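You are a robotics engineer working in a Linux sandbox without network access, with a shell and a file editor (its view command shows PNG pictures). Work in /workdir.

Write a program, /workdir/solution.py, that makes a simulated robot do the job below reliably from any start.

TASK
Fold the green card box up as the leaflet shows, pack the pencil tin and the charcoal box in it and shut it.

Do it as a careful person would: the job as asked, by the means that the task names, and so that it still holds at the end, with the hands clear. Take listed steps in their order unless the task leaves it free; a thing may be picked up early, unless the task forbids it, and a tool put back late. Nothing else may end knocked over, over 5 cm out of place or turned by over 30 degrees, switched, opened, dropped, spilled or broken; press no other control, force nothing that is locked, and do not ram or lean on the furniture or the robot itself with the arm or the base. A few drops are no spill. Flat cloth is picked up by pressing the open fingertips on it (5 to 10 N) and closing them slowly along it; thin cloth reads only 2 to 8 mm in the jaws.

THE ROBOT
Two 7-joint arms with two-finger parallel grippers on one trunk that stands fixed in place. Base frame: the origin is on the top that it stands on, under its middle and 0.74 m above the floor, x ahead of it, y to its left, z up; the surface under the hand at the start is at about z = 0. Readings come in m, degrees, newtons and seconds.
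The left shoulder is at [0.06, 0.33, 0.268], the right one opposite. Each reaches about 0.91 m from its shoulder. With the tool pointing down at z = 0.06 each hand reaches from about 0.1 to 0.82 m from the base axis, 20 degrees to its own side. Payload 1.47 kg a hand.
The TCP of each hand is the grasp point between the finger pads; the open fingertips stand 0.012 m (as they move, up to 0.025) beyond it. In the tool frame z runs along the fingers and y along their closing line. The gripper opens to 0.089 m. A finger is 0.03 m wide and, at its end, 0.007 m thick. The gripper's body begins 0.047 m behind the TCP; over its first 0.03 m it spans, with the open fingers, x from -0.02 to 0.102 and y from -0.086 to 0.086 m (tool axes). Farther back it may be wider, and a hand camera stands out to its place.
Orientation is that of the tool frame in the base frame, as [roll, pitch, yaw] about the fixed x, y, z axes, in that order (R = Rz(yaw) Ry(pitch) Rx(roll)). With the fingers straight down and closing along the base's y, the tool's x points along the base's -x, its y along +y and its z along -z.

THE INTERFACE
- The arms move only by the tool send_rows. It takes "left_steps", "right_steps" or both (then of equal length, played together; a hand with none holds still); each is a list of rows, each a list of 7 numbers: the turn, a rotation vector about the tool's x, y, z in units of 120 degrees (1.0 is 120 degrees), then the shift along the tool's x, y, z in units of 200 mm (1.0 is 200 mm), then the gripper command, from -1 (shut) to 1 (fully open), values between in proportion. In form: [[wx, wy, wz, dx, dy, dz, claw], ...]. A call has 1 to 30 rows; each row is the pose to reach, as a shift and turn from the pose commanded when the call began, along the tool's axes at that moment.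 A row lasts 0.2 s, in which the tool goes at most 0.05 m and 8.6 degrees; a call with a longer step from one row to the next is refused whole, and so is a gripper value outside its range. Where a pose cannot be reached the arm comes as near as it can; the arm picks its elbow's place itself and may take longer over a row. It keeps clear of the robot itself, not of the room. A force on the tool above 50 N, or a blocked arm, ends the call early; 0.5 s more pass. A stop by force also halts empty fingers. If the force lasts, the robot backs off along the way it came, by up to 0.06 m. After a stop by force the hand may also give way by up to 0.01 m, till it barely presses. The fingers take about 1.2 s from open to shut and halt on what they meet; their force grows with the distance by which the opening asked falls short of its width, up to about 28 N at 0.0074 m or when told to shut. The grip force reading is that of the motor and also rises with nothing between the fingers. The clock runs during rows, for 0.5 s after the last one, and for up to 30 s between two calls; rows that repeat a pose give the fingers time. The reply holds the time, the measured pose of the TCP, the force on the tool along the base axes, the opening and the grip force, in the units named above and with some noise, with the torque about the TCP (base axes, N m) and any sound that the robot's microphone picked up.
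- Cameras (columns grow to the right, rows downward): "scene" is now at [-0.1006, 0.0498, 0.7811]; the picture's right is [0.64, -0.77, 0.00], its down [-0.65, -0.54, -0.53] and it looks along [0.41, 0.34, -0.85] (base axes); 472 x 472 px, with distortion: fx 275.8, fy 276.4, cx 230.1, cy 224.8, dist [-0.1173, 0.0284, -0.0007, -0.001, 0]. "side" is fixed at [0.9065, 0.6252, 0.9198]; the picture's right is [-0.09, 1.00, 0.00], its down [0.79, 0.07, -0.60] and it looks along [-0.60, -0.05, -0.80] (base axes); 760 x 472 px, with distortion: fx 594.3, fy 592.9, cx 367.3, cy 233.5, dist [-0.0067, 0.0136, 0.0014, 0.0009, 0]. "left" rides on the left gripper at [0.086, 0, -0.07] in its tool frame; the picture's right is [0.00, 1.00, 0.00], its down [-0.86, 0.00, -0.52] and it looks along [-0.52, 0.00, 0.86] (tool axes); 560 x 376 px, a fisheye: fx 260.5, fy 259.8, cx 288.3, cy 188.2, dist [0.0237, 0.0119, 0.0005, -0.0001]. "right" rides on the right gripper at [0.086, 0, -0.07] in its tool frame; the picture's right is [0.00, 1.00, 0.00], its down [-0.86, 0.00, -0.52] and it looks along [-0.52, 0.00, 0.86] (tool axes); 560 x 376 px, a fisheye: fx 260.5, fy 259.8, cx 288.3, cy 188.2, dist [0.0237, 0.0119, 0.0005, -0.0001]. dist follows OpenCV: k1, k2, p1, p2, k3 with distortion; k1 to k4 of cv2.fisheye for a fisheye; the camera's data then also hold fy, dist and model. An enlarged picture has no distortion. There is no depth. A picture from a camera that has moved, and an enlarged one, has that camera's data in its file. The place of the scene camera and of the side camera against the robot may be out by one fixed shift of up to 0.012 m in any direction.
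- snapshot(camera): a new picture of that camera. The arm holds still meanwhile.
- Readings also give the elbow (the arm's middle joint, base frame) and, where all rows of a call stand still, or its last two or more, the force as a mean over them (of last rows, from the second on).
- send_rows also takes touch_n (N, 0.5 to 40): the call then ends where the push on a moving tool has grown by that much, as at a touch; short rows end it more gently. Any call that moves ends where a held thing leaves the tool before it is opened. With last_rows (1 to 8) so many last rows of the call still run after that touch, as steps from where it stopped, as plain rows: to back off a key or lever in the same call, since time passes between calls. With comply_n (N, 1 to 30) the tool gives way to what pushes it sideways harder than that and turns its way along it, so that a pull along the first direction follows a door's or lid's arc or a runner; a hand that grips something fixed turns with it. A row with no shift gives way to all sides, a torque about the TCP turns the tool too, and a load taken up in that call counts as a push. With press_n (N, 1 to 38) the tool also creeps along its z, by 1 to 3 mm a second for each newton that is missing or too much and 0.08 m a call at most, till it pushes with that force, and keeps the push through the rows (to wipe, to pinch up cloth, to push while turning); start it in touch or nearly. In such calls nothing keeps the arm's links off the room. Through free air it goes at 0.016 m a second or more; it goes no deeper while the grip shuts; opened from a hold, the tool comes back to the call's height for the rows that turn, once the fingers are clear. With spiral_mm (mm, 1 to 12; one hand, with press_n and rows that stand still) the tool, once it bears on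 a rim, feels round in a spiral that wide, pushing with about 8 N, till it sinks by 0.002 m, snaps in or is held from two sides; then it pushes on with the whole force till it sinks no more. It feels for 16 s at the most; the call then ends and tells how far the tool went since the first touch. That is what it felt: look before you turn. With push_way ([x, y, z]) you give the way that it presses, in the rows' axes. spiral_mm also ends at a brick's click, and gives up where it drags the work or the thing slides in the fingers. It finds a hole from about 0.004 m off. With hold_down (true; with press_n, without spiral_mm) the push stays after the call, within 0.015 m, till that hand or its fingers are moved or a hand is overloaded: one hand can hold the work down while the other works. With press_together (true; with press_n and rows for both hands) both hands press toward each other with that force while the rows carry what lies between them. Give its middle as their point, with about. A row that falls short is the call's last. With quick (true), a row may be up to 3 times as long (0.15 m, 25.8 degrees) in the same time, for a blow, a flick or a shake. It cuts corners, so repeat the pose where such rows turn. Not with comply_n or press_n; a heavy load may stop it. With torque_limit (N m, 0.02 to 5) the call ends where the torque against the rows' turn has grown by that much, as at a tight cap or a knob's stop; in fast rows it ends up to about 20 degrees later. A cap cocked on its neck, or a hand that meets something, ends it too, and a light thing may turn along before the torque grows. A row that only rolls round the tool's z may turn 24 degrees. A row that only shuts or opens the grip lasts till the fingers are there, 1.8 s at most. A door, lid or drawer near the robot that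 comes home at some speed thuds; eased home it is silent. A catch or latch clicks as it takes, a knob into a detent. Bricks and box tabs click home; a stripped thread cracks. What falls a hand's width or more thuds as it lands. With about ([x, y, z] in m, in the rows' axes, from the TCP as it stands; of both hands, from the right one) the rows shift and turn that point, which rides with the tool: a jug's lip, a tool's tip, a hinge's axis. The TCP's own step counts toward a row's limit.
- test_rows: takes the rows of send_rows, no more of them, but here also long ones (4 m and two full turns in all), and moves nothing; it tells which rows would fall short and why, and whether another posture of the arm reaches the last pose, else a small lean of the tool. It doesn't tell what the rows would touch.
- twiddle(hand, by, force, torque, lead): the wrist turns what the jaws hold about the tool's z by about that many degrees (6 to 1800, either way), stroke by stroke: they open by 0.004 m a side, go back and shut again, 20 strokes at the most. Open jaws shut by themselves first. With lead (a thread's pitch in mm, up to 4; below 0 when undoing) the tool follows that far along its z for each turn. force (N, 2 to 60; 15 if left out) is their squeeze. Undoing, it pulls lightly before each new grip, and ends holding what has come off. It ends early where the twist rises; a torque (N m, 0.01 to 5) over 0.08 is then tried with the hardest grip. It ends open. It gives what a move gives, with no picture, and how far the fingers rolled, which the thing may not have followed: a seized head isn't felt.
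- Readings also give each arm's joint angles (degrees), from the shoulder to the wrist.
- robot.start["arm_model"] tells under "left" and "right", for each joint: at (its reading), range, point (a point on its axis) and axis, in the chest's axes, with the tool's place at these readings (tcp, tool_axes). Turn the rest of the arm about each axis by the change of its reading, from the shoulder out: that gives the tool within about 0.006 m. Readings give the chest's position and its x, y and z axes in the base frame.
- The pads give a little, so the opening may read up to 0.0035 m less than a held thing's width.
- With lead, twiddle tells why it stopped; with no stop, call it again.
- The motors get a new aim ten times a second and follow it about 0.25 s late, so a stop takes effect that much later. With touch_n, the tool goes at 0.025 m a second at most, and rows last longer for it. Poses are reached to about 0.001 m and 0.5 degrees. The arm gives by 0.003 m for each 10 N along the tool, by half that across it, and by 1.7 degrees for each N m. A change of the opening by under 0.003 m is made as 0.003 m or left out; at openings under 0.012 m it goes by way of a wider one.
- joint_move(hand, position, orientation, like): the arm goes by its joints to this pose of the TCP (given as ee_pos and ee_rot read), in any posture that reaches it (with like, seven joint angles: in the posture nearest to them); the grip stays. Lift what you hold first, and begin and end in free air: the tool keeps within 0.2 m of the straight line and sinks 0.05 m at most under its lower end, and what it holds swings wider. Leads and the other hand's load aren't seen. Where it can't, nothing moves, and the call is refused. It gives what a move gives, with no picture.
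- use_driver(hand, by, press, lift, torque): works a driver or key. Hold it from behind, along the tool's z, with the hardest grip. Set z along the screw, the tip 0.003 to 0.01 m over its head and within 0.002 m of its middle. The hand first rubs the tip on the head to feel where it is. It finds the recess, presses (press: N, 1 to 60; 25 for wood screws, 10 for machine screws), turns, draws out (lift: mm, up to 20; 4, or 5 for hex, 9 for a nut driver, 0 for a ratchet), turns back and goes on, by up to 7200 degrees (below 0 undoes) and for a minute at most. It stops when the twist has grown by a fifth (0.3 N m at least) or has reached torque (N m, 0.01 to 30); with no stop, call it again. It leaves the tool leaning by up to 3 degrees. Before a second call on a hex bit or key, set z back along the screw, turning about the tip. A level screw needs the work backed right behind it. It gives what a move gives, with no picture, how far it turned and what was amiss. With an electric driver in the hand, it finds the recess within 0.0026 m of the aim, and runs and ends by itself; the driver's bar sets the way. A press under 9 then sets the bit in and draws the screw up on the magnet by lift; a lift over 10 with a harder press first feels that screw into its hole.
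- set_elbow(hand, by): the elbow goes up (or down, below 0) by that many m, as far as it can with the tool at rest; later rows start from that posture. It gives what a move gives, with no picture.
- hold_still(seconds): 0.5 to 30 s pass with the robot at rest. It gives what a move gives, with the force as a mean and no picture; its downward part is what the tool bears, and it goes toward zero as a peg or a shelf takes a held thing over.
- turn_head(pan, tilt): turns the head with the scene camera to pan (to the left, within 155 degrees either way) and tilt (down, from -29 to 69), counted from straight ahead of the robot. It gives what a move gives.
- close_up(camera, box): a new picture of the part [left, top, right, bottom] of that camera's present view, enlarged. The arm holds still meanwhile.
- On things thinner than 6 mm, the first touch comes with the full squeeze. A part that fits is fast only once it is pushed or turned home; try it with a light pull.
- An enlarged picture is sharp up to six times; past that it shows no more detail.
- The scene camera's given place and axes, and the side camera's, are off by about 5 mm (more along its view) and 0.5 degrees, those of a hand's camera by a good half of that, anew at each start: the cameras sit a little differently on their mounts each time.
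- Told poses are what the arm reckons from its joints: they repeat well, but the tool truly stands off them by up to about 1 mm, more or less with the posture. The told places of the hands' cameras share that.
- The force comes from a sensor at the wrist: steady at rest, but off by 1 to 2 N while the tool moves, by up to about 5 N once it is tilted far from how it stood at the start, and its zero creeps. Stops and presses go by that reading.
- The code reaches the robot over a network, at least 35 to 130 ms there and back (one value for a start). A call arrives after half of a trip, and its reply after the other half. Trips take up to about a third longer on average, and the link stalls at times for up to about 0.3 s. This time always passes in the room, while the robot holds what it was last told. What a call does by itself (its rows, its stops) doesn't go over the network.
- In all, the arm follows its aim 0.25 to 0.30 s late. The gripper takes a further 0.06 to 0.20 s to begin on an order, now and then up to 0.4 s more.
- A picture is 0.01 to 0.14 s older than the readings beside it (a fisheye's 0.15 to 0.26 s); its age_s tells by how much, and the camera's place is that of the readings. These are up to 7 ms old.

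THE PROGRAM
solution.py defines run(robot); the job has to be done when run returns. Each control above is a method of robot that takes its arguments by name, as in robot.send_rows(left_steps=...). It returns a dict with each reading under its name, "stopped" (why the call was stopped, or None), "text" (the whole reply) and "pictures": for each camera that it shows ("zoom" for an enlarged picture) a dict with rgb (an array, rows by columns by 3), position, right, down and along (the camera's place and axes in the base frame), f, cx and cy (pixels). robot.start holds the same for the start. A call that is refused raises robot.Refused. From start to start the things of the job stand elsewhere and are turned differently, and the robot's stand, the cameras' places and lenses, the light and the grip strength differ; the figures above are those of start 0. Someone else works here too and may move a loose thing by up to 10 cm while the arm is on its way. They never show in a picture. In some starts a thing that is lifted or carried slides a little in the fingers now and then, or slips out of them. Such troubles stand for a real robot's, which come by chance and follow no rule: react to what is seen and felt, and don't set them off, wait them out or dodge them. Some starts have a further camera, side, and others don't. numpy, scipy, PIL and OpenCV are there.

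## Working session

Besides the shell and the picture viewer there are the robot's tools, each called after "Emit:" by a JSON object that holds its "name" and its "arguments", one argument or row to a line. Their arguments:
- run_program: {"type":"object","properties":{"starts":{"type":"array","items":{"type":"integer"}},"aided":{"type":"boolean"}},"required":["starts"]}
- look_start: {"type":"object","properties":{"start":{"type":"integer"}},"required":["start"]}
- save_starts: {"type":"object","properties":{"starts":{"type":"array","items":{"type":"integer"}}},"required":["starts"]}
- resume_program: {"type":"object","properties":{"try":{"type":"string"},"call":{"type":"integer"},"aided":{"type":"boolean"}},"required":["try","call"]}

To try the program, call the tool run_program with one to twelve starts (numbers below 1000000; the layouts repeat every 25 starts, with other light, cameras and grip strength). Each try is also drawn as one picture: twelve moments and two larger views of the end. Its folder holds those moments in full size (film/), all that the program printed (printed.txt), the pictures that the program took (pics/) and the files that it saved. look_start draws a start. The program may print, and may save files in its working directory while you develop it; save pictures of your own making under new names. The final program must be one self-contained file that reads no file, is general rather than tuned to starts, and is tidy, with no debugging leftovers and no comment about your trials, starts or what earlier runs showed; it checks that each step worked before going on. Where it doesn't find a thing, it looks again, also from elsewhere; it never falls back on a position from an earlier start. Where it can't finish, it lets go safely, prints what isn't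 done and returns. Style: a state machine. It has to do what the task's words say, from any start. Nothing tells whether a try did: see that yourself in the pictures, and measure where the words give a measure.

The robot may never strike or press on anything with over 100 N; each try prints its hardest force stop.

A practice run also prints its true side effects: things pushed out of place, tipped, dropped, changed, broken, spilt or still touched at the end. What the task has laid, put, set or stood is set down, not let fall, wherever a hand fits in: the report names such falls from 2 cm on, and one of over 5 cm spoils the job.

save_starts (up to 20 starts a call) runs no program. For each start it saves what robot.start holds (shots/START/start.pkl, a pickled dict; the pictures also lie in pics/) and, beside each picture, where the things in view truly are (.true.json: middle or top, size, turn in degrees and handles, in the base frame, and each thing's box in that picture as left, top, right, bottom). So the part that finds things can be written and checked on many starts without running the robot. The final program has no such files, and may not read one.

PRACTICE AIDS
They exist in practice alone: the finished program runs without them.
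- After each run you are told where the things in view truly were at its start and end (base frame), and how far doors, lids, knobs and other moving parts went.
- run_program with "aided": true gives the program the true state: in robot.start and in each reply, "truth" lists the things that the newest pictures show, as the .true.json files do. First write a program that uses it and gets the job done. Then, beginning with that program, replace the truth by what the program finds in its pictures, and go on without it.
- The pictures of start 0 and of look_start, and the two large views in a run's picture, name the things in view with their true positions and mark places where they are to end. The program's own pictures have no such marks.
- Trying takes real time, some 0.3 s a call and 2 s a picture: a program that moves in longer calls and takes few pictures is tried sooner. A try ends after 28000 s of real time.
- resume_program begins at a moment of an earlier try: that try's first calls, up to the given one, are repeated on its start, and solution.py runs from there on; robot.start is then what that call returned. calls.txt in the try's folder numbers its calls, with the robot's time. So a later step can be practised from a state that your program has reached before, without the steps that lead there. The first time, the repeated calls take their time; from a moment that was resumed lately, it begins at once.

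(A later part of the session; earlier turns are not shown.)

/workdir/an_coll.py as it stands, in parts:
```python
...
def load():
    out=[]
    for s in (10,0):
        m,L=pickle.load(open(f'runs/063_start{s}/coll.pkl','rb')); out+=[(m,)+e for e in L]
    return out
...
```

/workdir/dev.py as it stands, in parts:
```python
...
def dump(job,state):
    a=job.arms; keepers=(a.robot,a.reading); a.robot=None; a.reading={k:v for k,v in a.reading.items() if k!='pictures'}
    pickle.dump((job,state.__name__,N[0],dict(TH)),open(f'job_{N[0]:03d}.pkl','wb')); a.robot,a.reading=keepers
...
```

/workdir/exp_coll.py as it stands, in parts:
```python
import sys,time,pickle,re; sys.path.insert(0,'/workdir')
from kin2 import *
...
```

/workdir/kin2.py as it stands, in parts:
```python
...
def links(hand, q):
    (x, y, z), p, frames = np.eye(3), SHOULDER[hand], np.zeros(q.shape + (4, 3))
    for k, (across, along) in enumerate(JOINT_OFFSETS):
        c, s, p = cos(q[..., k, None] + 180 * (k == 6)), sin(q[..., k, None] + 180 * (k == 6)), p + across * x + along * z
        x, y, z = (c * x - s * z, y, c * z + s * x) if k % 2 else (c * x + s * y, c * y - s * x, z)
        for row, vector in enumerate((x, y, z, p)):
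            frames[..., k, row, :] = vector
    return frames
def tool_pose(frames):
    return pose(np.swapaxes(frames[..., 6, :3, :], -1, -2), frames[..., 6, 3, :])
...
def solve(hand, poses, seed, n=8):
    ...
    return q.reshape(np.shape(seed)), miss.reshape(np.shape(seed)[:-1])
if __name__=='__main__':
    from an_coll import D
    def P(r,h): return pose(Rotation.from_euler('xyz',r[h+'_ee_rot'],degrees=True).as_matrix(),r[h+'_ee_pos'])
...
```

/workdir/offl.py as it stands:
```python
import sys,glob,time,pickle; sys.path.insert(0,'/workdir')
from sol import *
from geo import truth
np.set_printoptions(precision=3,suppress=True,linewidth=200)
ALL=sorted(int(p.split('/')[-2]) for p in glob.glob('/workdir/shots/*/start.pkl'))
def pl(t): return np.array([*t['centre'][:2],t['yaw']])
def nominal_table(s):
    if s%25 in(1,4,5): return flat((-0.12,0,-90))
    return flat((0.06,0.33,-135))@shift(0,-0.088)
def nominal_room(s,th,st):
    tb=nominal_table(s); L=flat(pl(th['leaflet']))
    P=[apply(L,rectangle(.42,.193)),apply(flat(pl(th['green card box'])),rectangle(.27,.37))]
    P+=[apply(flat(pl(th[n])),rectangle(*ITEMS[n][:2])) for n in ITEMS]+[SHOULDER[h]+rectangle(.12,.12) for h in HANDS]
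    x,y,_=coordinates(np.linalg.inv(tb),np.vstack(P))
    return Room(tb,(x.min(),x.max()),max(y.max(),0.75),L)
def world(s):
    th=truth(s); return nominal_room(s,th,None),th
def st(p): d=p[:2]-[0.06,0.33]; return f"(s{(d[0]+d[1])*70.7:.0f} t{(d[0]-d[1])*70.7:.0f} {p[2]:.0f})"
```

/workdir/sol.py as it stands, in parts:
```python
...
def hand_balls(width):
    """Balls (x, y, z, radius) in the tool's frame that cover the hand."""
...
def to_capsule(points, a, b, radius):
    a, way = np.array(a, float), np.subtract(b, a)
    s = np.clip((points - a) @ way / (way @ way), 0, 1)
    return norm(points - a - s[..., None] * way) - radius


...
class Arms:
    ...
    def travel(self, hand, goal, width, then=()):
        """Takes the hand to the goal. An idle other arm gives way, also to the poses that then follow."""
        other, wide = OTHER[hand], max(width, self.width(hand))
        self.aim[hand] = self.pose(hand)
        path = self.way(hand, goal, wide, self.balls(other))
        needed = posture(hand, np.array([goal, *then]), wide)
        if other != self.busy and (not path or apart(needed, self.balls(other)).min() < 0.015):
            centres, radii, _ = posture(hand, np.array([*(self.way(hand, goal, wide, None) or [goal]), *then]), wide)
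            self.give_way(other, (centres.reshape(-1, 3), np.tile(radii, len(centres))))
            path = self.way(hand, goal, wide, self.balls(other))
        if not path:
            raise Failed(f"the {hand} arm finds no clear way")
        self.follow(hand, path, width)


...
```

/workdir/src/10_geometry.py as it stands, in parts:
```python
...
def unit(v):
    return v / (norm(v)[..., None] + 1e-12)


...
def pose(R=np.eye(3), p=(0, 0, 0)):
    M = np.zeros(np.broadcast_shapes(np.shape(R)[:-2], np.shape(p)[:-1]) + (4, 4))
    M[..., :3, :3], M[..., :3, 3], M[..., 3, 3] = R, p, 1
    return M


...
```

Emit:
{"name": "run_program", "arguments": {
  "starts": [10,13],
  "aided": true
}}

```text
start 10: the program ran to its end; ended at 646 s after 1953 calls; force stops 1, the hardest at 50 N; side effects: none; picture: runs/065_start10/film.png
truly, at the start (base frame, m): green card box middle [0.368, 0.472, 0.002], turned 168.0 degrees; pencil tin middle [0.614, 0.692, 0.009], turned -17.0 degrees; green card box inside top [0.368, 0.47, 0.003], turned 168.0 degrees; charcoal box middle [0.121, 0.204, 0.009], turned -1.0 degrees; green card box lid flap middle [0.303, 0.175, 0.002], turned to 0.0 degrees (shut 90.0, open 0.0); green card box left lid wing middle [0.422, 0.244, 0.002], turned to 0.0 degrees (shut 90.0, open 0.0); green card box front wall middle [0.391, 0.575, 0.002], turned to -0.0 degrees (shut 90.0, open 0.0); green card box wall top middle [0.397, 0.603, 0.002], turned to -0.0 degrees (shut 90.0, open 0.0); green card box right front ear middle [0.282, 0.6, 0.002], turned to -0.0 degrees (shut 90.0, open 0.0); green card box right side middle [0.259, 0.495, 0.002], turned to 0.0 degrees (shut 90.0, open 0.0); green card box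 inner wall middle [0.402, 0.629, 0.002], turned to 0.0 degrees (shut 90.0, open 0.0); green card box left front ear middle [0.499, 0.553, 0.002], turned to -0.0 degrees (shut 90.0, open 0.0); green card box left side middle [0.477, 0.448, 0.002], turned to 0.0 degrees (shut 90.0, open 0.0); green card box lid middle [0.324, 0.269, 0.002], turned to 0.0 degrees (shut 90.0, open 0.0); green card box back wall middle [0.345, 0.368, 0.002], turned to -0.0 degrees (shut 90.0, open 0.0); green card box leaflet middle [0.694, 0.276, 0.133], turned -121.0 degrees
truly, at the end (base frame, m): green card box middle [0.371, 0.514, 0.002], turned 168.0 degrees; pencil tin middle [0.614, 0.692, 0.009], turned -17.0 degrees; green card box inside top [0.371, 0.513, 0.003], turned 168.0 degrees; charcoal box middle [0.105, 0.208, 0.009], turned 6.0 degrees; green card box lid flap middle [0.307, 0.217, 0.002], turned to 0.9 degrees (shut 90.0, open 0.0); green card box left back ear middle [0.457, 0.388, 0.002], turned to 0.2 degrees (shut 90.0, open 0.0); green card box left lid wing middle [0.425, 0.287, 0.002], turned to 0.4 degrees (shut 90.0, open 0.0); green card box lid middle [0.327, 0.312, 0.002], turned to -0.0 degrees (shut 90.0, open 0.0); green card box left side middle [0.48, 0.491, 0.002], turned to 0.2 degrees (shut 90.0, open 0.0); green card box back wall middle [0.349, 0.41, 0.002], turned to 0.0 degrees (shut 90.0, open 0.0); green card box right lid wing middle [0.228, 0.33, 0.002], turned to 0.9 degrees (shut 90.0, open 0.0); green card box leaflet middle [0.695, 0.276, 0.133], turned -121.0 degrees; green card box right back ear middle [0.24, 0.434, 0.002], turned to 0.1 degrees (shut 90.0, open 0.0); green card box left front ear middle [0.502, 0.596, 0.002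], turned to 0.1 degrees (shut 90.0, open 0.0); green card box front wall middle [0.393, 0.618, 0.002], turned to -0.0 degrees (shut 90.0, open 0.0); green card box right side middle [0.262, 0.538, 0.002], turned to 0.2 degrees (shut 90.0, open 0.0)
truly, parts that move: green card box lid flap turns from 90 (shut) to 0 (open) degrees: 0 at the start, 0 to 0.9 on the way, 0.9 at the end; green card box left lid wing turns from 90 (shut) to 0 (open) degrees: 0 at the start, 0 to 0.5 on the way, 0.4 at the end; green card box front wall turns from 90 (shut) to 0 (open) degrees: -0 at the start, -0 to 0.1 on the way, -0 at the end; green card box wall top turns from 90 (shut) to 0 (open) degrees: -0 at the start, -0 to -0 on the way, 0 at the end; green card box right front ear turns from 90 (shut) to 0 (open) degrees: -0 at the start, -0 to 0.1 on the way, 0.1 at the end; green card box right side turns from 90 (shut) to 0 (open) degrees: 0 at the start, 0 to 0.2 on the way, 0.2 at the end; green card box inner wall turns from 90 (shut) to 0 (open) degrees: 0 at the start, 0 to 0 on the way, 0 at the end; green card box left front ear turns from 90 (shut) to 0 (open) degrees: -0 at the start, -0 to 0.1 on the way, 0.1 at the end
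1741 178

start 13: the program ran to its end; ended at 722 s after 1719 calls; force stops 7, the hardest at 63 N; side effects: kit box on the floor; kit box leaflet on the floor; picture: runs/065_start13/film.png
truly, at the start (base frame, m): green card box middle [0.289, 0.44, 0.002], turned 147.0 degrees; pencil tin middle [0.483, 0.658, 0.009], turned -178.0 degrees; green card box inside top [0.288, 0.439, 0.003], turned 147.0 degrees; charcoal box middle [0.049, 0.122, 0.009], turned -61.0 degrees; green card box leaflet middle [0.382, 0.127, 0.133], turned -140.0 degrees; green card box left lid wing middle [0.261, 0.209, 0.002], turned to 0.0 degrees (shut 90.0, open 0.0); green card box right front ear middle [0.254, 0.591, 0.002], turned to -0.0 degrees (shut 90.0, open 0.0); green card box left back ear middle [0.326, 0.292, 0.002], turned to 0.0 degrees (shut 90.0, open 0.0); green card box right side middle [0.196, 0.5, 0.002], turned to 0.0 degrees (shut 90.0, open 0.0)
truly, at the end (base frame, m): green card box middle [0.28, 0.409, -0.713], turned -46.0 degrees; pencil tin middle [0.504, 0.72, 0.009], turned 137.0 degrees; green card box inside top [0.279, 0.407, -0.715], turned -46.0 degrees; charcoal box middle [-0.038, 0.244, 0.009], turned 16.0 degrees
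truly, parts that move: green card box left lid wing turns from 90 (shut) to 0 (open) degrees: 0 at the start, 0 to 0 on the way, 0 at the end; green card box right front ear turns from 90 (shut) to 0 (open) degrees: -0 at the start, -0 to -0 on the way, 0 at the end; green card box left back ear turns from 90 (shut) to 0 (open) degrees: 0 at the start, 0 to 0 on the way, 0 at the end; green card box right side turns from 90 (shut) to 0 (open) degrees: 0 at the start, 0 to 0 on the way, 0 at the end; green card box lid flap turns from 90 (shut) to 0 (open) degrees: 0 at the start, 0 to 0 on the way, 0 at the end; green card box left side turns from 90 (shut) to 0 (open) degrees: -0 at the start, -0 to -0 on the way, 0 at the end; green card box lid turns from 90 (shut) to 0 (open) degrees: -0 at the start, -0 to -0 on the way, 0 at the end; green card box back wall turns from 90 (shut) to 0 (open) degrees: 0 at the start, 0 to 0 on the way, -0 at the end
1472 204
```

```bash
cd /workdir && cat > /tmp/a.py <<'E'
import sys; sys.path.insert(0,'/workdir')
from kin2 import *
import collections,re
LOG=[];JM=[]
for s in(10,13):
    a,b=pickle.load(open(f'runs/065_start{s}/coll.pkl','rb')); LOG+=a; JM+=b
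print(collections.Counter((e[5] or '')[:90] for e in JM))
ok=[e for e in JM if e[3] is not None and not e[5]]
X=np.array([(abs(e[3]-e[1]).max(),e[4],abs(e[3]-e[2]).max()) for e in ok]); print(np.percentile(X[:,2],[50,75,90,100])); X=X[np.argsort(X[:,0])]; print(X[::8,:2].round(1).T)
print(collections.Counter(re.sub(r'[\d.]+','#',e[6])[:130] for e in LOG).most_common(12))
print([e[6] for e in LOG if 'other arm' in e[6]][0])
E
python3 /tmp/a.py
```

```text
Counter({'': 299, 'joint_move was refused: it found no way there; nothing moved': 74, 'stopped (right hand): the force on the tool passed its limit at 50 N (the readings are fro': 3, 'stopped (left hand): the force on the tool passed its limit at 50 N (the readings are from': 2, 'stopped (right hand): the force on the tool passed its limit at 63 N (the readings are fro': 1, 'stopped (right hand): the force on the tool passed its limit at 57 N (the readings are fro': 1, 'stopped (left hand): the force on the tool passed its limit at 60 N (the readings are from': 1, 'stopped (left hand): the arm was blocked (arm near the other arm); the commanded pose is n': 1})
[ 1.271  2.766  4.22  15.434]
[[ 10.8  24.   29.5  34.   36.6  40.5  45.7  48.   50.4  55.3  59.1  61.6  65.1  68.7  72.1  75.2  78.3  80.4  83.2  85.6  88.   92.7  96.3  99.5 104.7 108.2 116.9 124.2 127.5 133.1 142.5 147.3
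  156.7 171.2 181.5 195.3 208.2 229.9]
 [  2.7   1.3   3.    2.2   3.1   1.8   3.3   2.9   3.3   2.7   3.6   2.8   3.6   3.9   4.1   4.1   3.2   4.2   2.5   2.5   3.2   3.6   2.7   3.6   2.9   3.6   4.6   3.9   3.3   5.1   4.4   4.4
    3.8   5.    5.3   5.3   7.3   6.2]]
[('every row is in reach', 1017), ('right hand would fall short: row #, #, #, #, #, #, #, #, #, #, #, #, #, #, #, #, #, #, #, # (row #: the arm would meet the other a', 81), ('right hand would fall short: row #, #, #, #, #, #, #, #, #, #, #, #, #, #, #, #, #, #, #, #, # (row #: the arm would meet the othe', 68), ('right hand would fall short: row #, #, #, #, #, #, #, #, #, #, #, #, #, #, #, #, #, # (row #: the arm would meet the other arm; sh', 62), ('right hand would fall short: row #, #, #, #, #, #, #, #, #, #, #, #, #, #, #, #, #, #, # (row #: the arm would meet the other arm;', 62), ('right hand would fall short: row #, #, #, #, #, #, #, #, #, #, #, #, #, #, #, # (row #: the arm would meet the other arm; short by', 55), ('right hand would fall short: row #, #, #, #, #, #, #, #, #, #, #, #, #, #, #, #, #, #, #, #, #, #, #, #, #, #, # (row #: the arm w', 54), ('right hand would fall short: row #, #, #, #, #, #, #, #, #, #, #, #, #, #, #, #, # (row #: the arm would meet the other arm; short', 54), ('right hand would fall short: row #, #, #, #, #, #, #, #, #, #, #, #, #, #, #, #, #, #, #, #, #, # (row #: the arm would meet the o', 50), ('right hand would fall short: row #, #, #, #, #, #, #, #, #, #, #, #, #, # (row #: the arm would meet the other arm; short by # m a', 48), ('right hand would fall short: row #, #, #, #, #, #, #, #, #, #, #, #, #, #, #, #, #, #, #, #, #, #, # (row #: the arm would meet th', 47), ('right hand would fall short: row #, #, #, #, #, #, #, #, #, #, # (row #: the arm would meet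 the other arm; short by # m and # degr', 45)]
left hand would fall short: row 20, 21, 22, 23, 24, 25, 26, 27, 28, 29, 30 (row 20: the arm would meet the other arm; short by 0.006 m and 0.0 degrees; no clear posture reaches the last pose from here; it does with the tool turned by [-15.0, 1.0, 0.0] degrees about the base axes)
```

```bash
cd /workdir && cat > fit_coll.py <<'E'
from kin2 import *
import collections,re
LOG=[]
for s in(10,13): LOG+=pickle.load(open(f'runs/065_start{s}/coll.pkl','rb'))[0]
c=collections.Counter(); B=[]; FREE=[]
for m,ql,qr,wl,wr,way,text in LOG:
    q={'left':ql,'right':qr}; M=tool_pose(links(m,q[m])); g=re.search(r'\(row (\d+): ([^;]*);',text)
    k=int(g.group(1)) if g else 31; why=re.sub(r'[\d,]+ ','',g.group(2)) if g else 'free'; c[why]+=1
    ss=np.r_[np.arange(.03,(k-1)*.005,.03),(k-.5)*.005]; qq=q[m]
    for s in ss:
        qq,miss=solve(m,pose(p=way*s)@M,qq); e=dict(q); e[m]=qq
        rec=(e['left'],e['right'],wl,wr,m,s,why)
        if miss>.002: break
        if s==ss[-1] and g:
            if k>1: B.append(rec)
        else: FREE.append(rec)
print(c); pickle.dump((B,FREE),open('/tmp/coll.pkl','wb')); print(len(B),len(FREE))
E
export OMP_NUM_THREADS=1 OPENBLAS_NUM_THREADS=1; python3 fit_coll.py; python3 -c "import torch" ; python3 -c "import jax"
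```

```text
Counter({'the arm would meet the other arm': 1765, 'free': 1017, "the arm would meet the robot's body": 294, 'the arm is stretched': 85, 'joint at its end (is at the shoulder)': 52})
2152 9418Traceback (most recent call last):
  File "<string>", line 1, in <module>
    import torch
ModuleNotFoundError: No module named 'torch'
Traceback (most recent call last):
  File "<string>", line 1, in <module>
    import jax
ModuleNotFoundError: No module named 'jax'
```

```bash
cd /workdir && cat > fit_coll2.py <<'E'
from kin2 import *
B,FREE=pickle.load(open('/tmp/coll.pkl','rb'))
B=[b for b in B if 'other' in b[6]]; FREE=FREE[::2]; R=B+FREE; nb=len(B)
FL=links('left',np.array([r[0] for r in R])); FR=links('right',np.array([r[1] for r in R]))
def ext(F,h):
    base=np.zeros((len(F),1,4,3)); base[:,0,:3]=np.eye(3); base[:,0,3]=SHOULDER[h]; return np.concatenate([F,base],1)
FL,FR=ext(FL,'left'),ext(FR,'right'); ML=np.array([r[4]=='left' for r in R]); WL=np.array([r[2] for r in R]); WR=np.array([r[3] for r in R])
def init():
    b=[(7,0,0,-.21,.06),(7,0,0,-.13,.06),(0,0,0,-.06,.055)]
    for s in(1,-1): b+=[(0,0,s*.03,0,.05),(1,0,s*.03,0,.05),(1,0,s*.02,.09,.05),(2,.0525,s*.03,.293,.05),(3,-.03,s*.03,.03,.05),(4,0,s*.02,-.07,.04),(4,0,s*.03,0,.04),(5,0,s*.02,0,.04)]
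    b+=[(1,0,0,.17,.05),(2,.02,0,.23,.05),(3,-.0775,0,.11,.05),(3,-.0775,0,.17,.05),(4,0,0,-.13,.045),(5,-.076,0,-.02,.045),(5,-.04,0,0,.045),(5,-.076,0,.05,.04)]
    n=len(b)
    b+=[(6,0,0,-.16,.04),(6,.086,0,-.08,.021),(6,.055,0,-.11,.014),(6,-.04,0,-.1,.026)]
    for s in(1,-1): b+=[(6,0,s*.015,-.135,.04),(6,0,s*.022,-.08,.034),(6,0,s*.04,-.052,.018),(6,0,s*.01,-.01,.015)]
    return np.array(b),n
def dist(P,link,n,mirror,hh,grad=False):
    sg=np.where(link<7,mirror,1); sg=np.where(link==6,1,sg); PL=np.c_[P[:,0],P[:,1]*sg,P[:,2],np.ones(len(P))]; PR=np.c_[P[:,:3],np.ones(len(P))]
    a=np.einsum('bk,nbkj->nbj',PL,FL[:,link]); b=np.einsum('bk,nbkj->nbj',PR,FR[:,link])
    D=np.sqrt(abs(dot(a,a)[:,:,None]+dot(b,b)[:,None]-2*a@np.swapaxes(b,1,2)))-P[:,3,None]-P[:,3]
    if not hh: D[:,n:,n:]=1
    k=D.reshape(len(D),-1).argmin(1); i,j=np.divmod(k,len(P)); N=np.arange(len(D)); d=D[N,i,j]
    if not grad: return d,i,j
    u=unit(a[N,i]-b[N,j]); J=np.zeros((len(D),len(P),4))
    g=np.einsum('nkj,nj->nk',FL[N,link[i],:3],u); g[:,1]*=sg[i]; J[N,i,:3]+=g; J[N,j,:3]-=np.einsum('nkj,nj->nk',FR[N,link[j],:3],u); J[N,i,3]-=1; J[N,j,3]-=1
    return d,i,j,J.reshape(len(D),-1)
def fit(b,n,mirror,hh,it=30,prior=.15):
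    link=b[:,0].astype(int); P0=b[:,1:].copy(); P=P0.copy()
    for _ in range(it):
        d,i,j,J=dist(P,link,n,mirror,hh,True); w=np.r_[np.ones(nb),d[nb:]<0]/np.sqrt(1+(d/.006)**2)
        P-=.7*np.linalg.solve(J.T@(J*w[:,None])+(prior+.5)*np.eye(P.size),J.T@(w*d)+prior*(P-P0).ravel()).reshape(P.shape)
    d,i,j=dist(P,link,n,mirror,hh); print(mirror,hh,'bound',np.percentile(d[:nb],[1,10,25,50,75,90,99])*1000,'free',np.percentile(d[nb:],[.2,1,5])*1000)
    return np.c_[link,P],np.bincount(np.r_[i[:nb],j[:nb]],minlength=len(P)),d
if __name__=='__main__':
    b,n=init(); out={}
    for mirror in(1,-1):
        for hh in(0,1): out[mirror,hh]=fit(b,n,mirror,hh,20)
    pickle.dump(out,open('/tmp/fit.pkl','wb'))
E
export OMP_NUM_THREADS=1 OPENBLAS_NUM_THREADS=1; time python3 fit_coll2.py
```

```text
1 0 bound [-16.357  -5.678  -2.832   0.412   3.945   8.397  20.498] free [-24.082 -12.5     2.052]
1 1 bound [-20.336  -6.291  -2.653   1.014   4.701   9.054  23.48 ] free [-25.609 -13.198  -2.161]
-1 0 bound [-13.869  -5.511  -2.704   0.415   3.943   7.964  19.528] free [-21.239 -10.578   1.672]
-1 1 bound [-16.032  -6.31   -2.599   1.036   4.691   8.982  22.06 ] free [-25.898 -12.632  -2.332]
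real	0m12.019s
user	0m10.276s
sys	0m1.737s
```

```bash
cd /workdir && cat > /tmp/a.py <<'E'
import sys; sys.path.insert(0,'/workdir')
from fit_coll2 import *
out=pickle.load(open('/tmp/fit.pkl','rb')); b,n=init()
p,c,d=out[-1,0]
for _ in range(2): p,c,d=fit(p,n,-1,0,15,.1)
print('\n'.join('  '.join(f'{k:2d} L{int(p[k,0])} {np.round(p[k,1:]*1000).astype(int)!s:22} n={c[k]:<4}' for k in range(k0,min(k0+3,len(p)))) for k0 in range(0,len(p),3)))
d,i,j=dist(p[:,1:],p[:,0].astype(int),n,-1,0)
mv=np.where(ML,i,j); st_=np.where(ML,j,i); N=np.arange(len(d))
for name,m in (('mov hand',(mv>=n)),('stat hand',(st_>=n)),('links',(mv<n)&(st_<n))):
    print(name,(m&(N<nb)).sum(),np.percentile(d[m&(N<nb)],[5,50,95])*1000,(m&(N>=nb)&(d<-.008)).sum())
pickle.dump(p,open('/tmp/p.pkl','wb'))
E
export OMP_NUM_THREADS=1 OPENBLAS_NUM_THREADS=1; python3 /tmp/a.py
```

```text
-1 0 bound [-13.193  -5.642  -2.586   0.365   3.665   7.591  18.251] free [-16.638  -8.349   2.16 ]
-1 0 bound [-13.099  -5.673  -2.527   0.322   3.673   7.329  18.05 ] free [-15.819  -8.721   2.125]
 0 L7 [   0    0 -210   60]  n=0      1 L7 [  22    5 -115   51]  n=64     2 L0 [  4  -1 -58  59]      n=75  
 3 L0 [-3 80  1 54]          n=219    4 L1 [ 0 30  0 49]          n=0      5 L1 [ -1  73 108  58]      n=60  
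 6 L2 [ 53  26 293  45]      n=1      7 L3 [-31  37  18  39]      n=4      8 L4 [ 39  53 -27  -8]      n=84  
 9 L4 [24 68 16 -8]          n=231   10 L5 [-10   1  16  -7]      n=4     11 L0 [ 8 -7  6 62]          n=59  
12 L1 [ -9 -25   5  45]      n=4     13 L1 [ -1 -19  91  48]      n=0     14 L2 [ 52 -31 294  49]      n=0   
15 L3 [-14 -58  51  44]      n=4     16 L4 [ 10 -39 -89  27]      n=25    17 L4 [  8 -70  22  13]      n=46  
18 L5 [35 -6 37 -4]          n=35    19 L1 [  6   5 156  71]      n=4     20 L2 [-16  30 273  43]      n=5   
21 L3 [-132   16  105   24]  n=10    22 L3 [-62  36 141  19]      n=28    23 L4 [   5    2 -156   38]  n=74  
24 L5 [-77  -1 -11  37]      n=369   25 L5 [-57  52   6  -3]      n=124   26 L5 [-77   1  45  37]      n=731 
27 L6 [ -17   -1 -168   27]  n=45    28 L6 [ 89  -1 -82  24]      n=359   29 L6 [  45    8 -106   18]  n=22  
30 L6 [ -29    1 -105   34]  n=204   31 L6 [   5   27 -142   28]  n=114   32 L6 [  5  27 -77  37]      n=87  
33 L6 [ -5  44 -38  12]      n=10    34 L6 [  0  10 -10  15]      n=0     35 L6 [   5  -27 -155   29]  n=190 
36 L6 [  9 -16 -74  42]      n=104   37 L6 [  0 -55 -42  18]      n=111   38 L6 [ 17 -18 -19  18]      n=4   
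mov hand 887 [-7.023  0.471 11.546] 2
stat hand 363 [-8.742 -0.992  6.405] 13
links 505 [-8.168  0.896 10.399] 37
```

```bash
cd /workdir && cat > fit_coll3.py <<'E'
from fit_coll2 import *
def hand(F,W): 
    hb=np.array([hand_balls(w)[2:] for w in W]); return np.einsum('nbk,nkj->nbj',np.concatenate([hb[...,:3],np.ones(hb.shape[:2]+(1,))],-1),F[:,6]),hb[0,:,3]
HL,hr=hand(FL,WL); HR,_=hand(FR,WR)
def dist(P,link,mirror):
    n=len(P); sg=np.where(link<7,mirror,1); one=np.ones(n)
    a=np.concatenate([np.einsum('bk,nbkj->nbj',np.c_[P[:,0],P[:,1]*sg,P[:,2],one],FL[:,link]),HL],1); b=np.concatenate([np.einsum('bk,nbkj->nbj',np.c_[P[:,:3],one],FR[:,link]),HR],1)
    r=np.r_[P[:,3],hr]; D=np.sqrt(abs(dot(a,a)[:,:,None]+dot(b,b)[:,None]-2*a@np.swapaxes(b,1,2)))-r[:,None]-r; D[:,n:,n:]=1
    k=D.reshape(len(D),-1).argmin(1); i,j=np.divmod(k,len(r)); N=np.arange(len(D)); d=D[N,i,j]
    lk=np.r_[link,[6]*len(hr)]; sg=np.r_[sg,[1]*len(hr)]
    u=unit(a[N,i]-b[N,j]); J=np.zeros((len(D),len(r),4))
    g=np.einsum('nkj,nj->nk',FL[N,lk[i],:3],u); g[:,1]*=sg[i]; J[N,i,:3]+=g; J[N,j,:3]-=np.einsum('nkj,nj->nk',FR[N,lk[j],:3],u); J[N,i,3]-=1; J[N,j,3]-=1
    return d,i,j,J[:,:n].reshape(len(D),-1)
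def fit(b,mirror,it=30,prior=1.):
    link=b[:,0].astype(int); P0=b[:,1:]/1000; P=P0.copy()
    for _ in range(it):
        d,i,j,J=dist(P,link,mirror); w=np.r_[np.where(d[:nb]>0,3,1),d[nb:]<0]/np.sqrt(1+(d/.006)**2)
        P-=.7*np.linalg.solve(J.T@(J*w[:,None])+(prior+.5)*np.eye(P.size),J.T@(w*d)+prior*(P-P0).ravel()).reshape(P.shape)
    d,i,j,_=dist(P,link,mirror); print(mirror,'bound',np.percentile(d[:nb],[1,10,25,50,75,90,99])*1000,'free',np.percentile(d[nb:],[.2,1,5])*1000)
    c=np.bincount(np.r_[i[:nb],j[:nb]],minlength=len(P)+len(hr)); cb=np.bincount(np.r_[i[:nb][d[:nb]>.01],j[:nb][d[:nb]>.01]],minlength=len(c)); p=np.c_[link,P*1000]
    print('\n'.join('  '.join(f'{np.round(p[k]).astype(int)!s:28} n={c[k]:<3}/{cb[k]:<2}' for k in range(k0,min(k0+3,len(p)))) for k0 in range(0,len(p),3)),c[len(p):],cb[len(p):])
    return p
b=np.array([(7,0,0,-200,60),(7,0,0,-120,60),(0,0,0,-55,60),(0,0,0,0,62),(0,0,80,0,54),(1,0,70,100,58),(1,0,0,100,55),(1,0,10,180,60),(2,40,10,285,65),(3,-30,-30,50,55),(3,-78,0,120,48),
 (4,0,0,-150,40),(4,0,-25,-80,38),(4,0,-40,0,38),(4,0,25,0,38),(5,-40,10,0,38),(5,-76,0,-10,38),(5,-76,0,45,38)],float)
for m in(1,-1):
    bb=b.copy()
    if m==1: bb[[4,5,7],2]*=-1
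    fit(bb,m)
E
export OMP_NUM_THREADS=1 OPENBLAS_NUM_THREADS=1; python3 fit_coll3.py
```

```text
1 bound [-38.283  -9.379  -5.285  -1.596   1.609   4.924  17.817] free [-39.206 -27.247  -1.882]
[   7    0    0 -200   60]   n=0  /0   [   7    8    0 -118   66]   n=35 /1   [  0   1  -1 -65  67]        n=69 /0 
[ 0  6 12 -1 68]             n=69 /7   [  0  -4 -75  -4  61]        n=234/3   [  1   2 -69 101  64]        n=62 /0 
[  1   0   0 100  55]        n=0  /0   [  1  -1 -16 189  71]        n=13 /1   [  2  41  14 293  67]        n=3  /0 
[  3 -32 -30  51  52]        n=3  /0   [  3 -83   0 125  57]        n=40 /1   [   4    7    2 -157   43]   n=89 /1 
[  4 -25 -21 -68  24]        n=20 /1   [  4   5 -27   1  32]        n=301/15  [ 4  7 20 11 36]             n=190/6 
[  5 -43   9  -2  34]        n=14 /0   [  5 -74   0  -7  41]        n=412/6   [  5 -74   0  48  42]        n=753/13 [353  25 180 156  55  33   0   3 222  87  88   0   1] [21  0  4  2  0  0  0  0  3  0  3  0  0]
-1 bound [-38.749  -9.567  -5.275  -1.514   1.739   4.715  11.739] free [-43.037 -26.625  -1.664]
[   7    0    0 -200   60]   n=0  /0   [   7    9    1 -117   65]   n=42 /1   [  0   1   2 -64  67]        n=63 /0 
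[ 0  1 -6 -6 70]             n=62 /0   [ 0 -4 76 -2 60]             n=226/1   [  1  -1  64 100  68]        n=70 /1 
[  1   0   0 100  55]        n=0  /0   [  1   7  15 182  62]        n=4  /0   [  2  34  14 288  72]        n=7  /1 
[  3 -34 -33  50  57]        n=4  /0   [  3 -82   6 121  53]        n=36 /4   [   4   10    6 -158   38]   n=84 /4 
[  4   2 -33 -81  30]        n=18 /2   [  4   6 -47   9  34]        n=70 /2   [ 4  9 23  3 32]             n=414/6 
[  5 -48   8   8  37]        n=89 /1   [  5 -76  -1  -4  40]        n=411/3   [  5 -75   1  49  41]        n=706/7  [349  27 181 156  50  33   0   3 228  79  97   0   1] [13  0  2  1  0  1  0  0  2  2  2  0  0]
```

```bash
cd /workdir && cat > /tmp/a.py <<'E'
import sys; sys.path.insert(0,'/workdir')
from kin2 import *
B,FREE=pickle.load(open('/tmp/coll.pkl','rb'))
LB=np.array([(4,0.01,0.006,-0.158,0.042),(4,0,-0.025,-0.08,0.038),(4,0.006,-0.045,0.009,0.036),(4,0.009,0.023,0.003,0.034),(5,-0.048,0.008,0.008,0.037),(5,-0.076,0,-0.004,0.041),(5,-0.076,0,0.049,0.042)])
def ev(R):
    out=[]
    for ql,qr,wl,wr,m,s,why in R:
        F=links(m,ql if m=='left' else qr); hb=hand_balls(wl if m=='left' else wr)[2:]; b=np.vstack([LB*[1,1,-1 if m=='left' else 1,1,1],np.c_[np.full(len(hb),6),hb]])
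        c=np.einsum('bk,bkj->bj',np.c_[b[:,1:4],np.ones(len(b))],F[b[:,0].astype(int)])
        parts=MAST+[(SHOULDER[h]*[1,1,0],SHOULDER[h],.064) for h in (m,OTHER[m])]
        d=np.array([to_capsule(c,*p)-b[:,4] for p in parts]); k,j=np.unravel_index(d.argmin(),d.shape); out.append((d.min(),k,j,*c[j],d[3].min(),(ql if m=='left' else qr)[3]))
    return np.array(out)
X=ev([b for b in B if 'body' in b[6]])
for k in range(5):
    x=X[X[:,1]==k]
    if len(x): print(k,len(x),np.percentile(x[:,0],[1,10,50,90,99])*1000,np.percentile(x[:,5],[5,50,95]))
x=X[X[:,0]>.012]; print(np.round(x[::max(1,len(x)//14),:6],3))
Y=ev(FREE[::3]); 
for k in range(5): print(k,np.sort(Y[Y[:,1]==k,0])[:6]*1000)
X=ev([b for b in B if 'joint' in b[6]]); print(np.percentile(X[:,6],[0,50,100]),np.percentile(X[:,7],[0,50,100]))
E
export OMP_NUM_THREADS=1 OPENBLAS_NUM_THREADS=1; python3 /tmp/a.py
```

```text
0 74 [-39.852 -26.901 -18.74  -14.056 -10.24 ] [0.183 0.252 0.35 ]
1 30 [-50.48  -49.213 -28.731 -20.43  -17.231] [0.098 0.118 0.143]
3 117 [-9.827 -5.296  1.333  8.479 73.44 ] [0.172 0.239 0.327]
4 73 [-5.996 -3.121  3.999 11.111 16.132] [0.115 0.164 0.215]
[[ 0.067  3.     3.     0.167  0.205  0.261]
 [ 0.013  4.     7.     0.137  0.269  0.172]
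 [ 0.013  4.     7.     0.136  0.268  0.175]
 [ 0.075  3.     1.     0.22   0.28   0.325]
 [ 0.047  3.     1.     0.197  0.301  0.32 ]
 [ 0.081  3.     2.     0.219  0.244  0.217]
 [ 0.022  3.     1.     0.105  0.32   0.383]
 [ 0.021  4.    17.     0.157  0.295  0.094]
 [ 0.014  4.     7.     0.157  0.353  0.163]
 [ 0.036  3.     1.     0.177  0.368  0.332]
 [ 0.012  4.     7.     0.156  0.316  0.164]
 [ 0.012  4.     7.     0.156  0.345  0.13 ]
 [ 0.063  3.     1.     0.209  0.374  0.325]]
0 [-53.553 -48.391 -47.636 -47.303 -41.364 -40.182]
1 [-34.415 -30.341 -29.91  -28.061 -23.762 -23.14 ]
2 []
3 [-10.378  -4.176  -2.228  -2.073  -0.878  -0.365]
4 [-8.738  1.234  1.265  4.28   4.962  5.091]
[-0.014 -0.006  0.006] [183.814 188.61  189.75 ]
```

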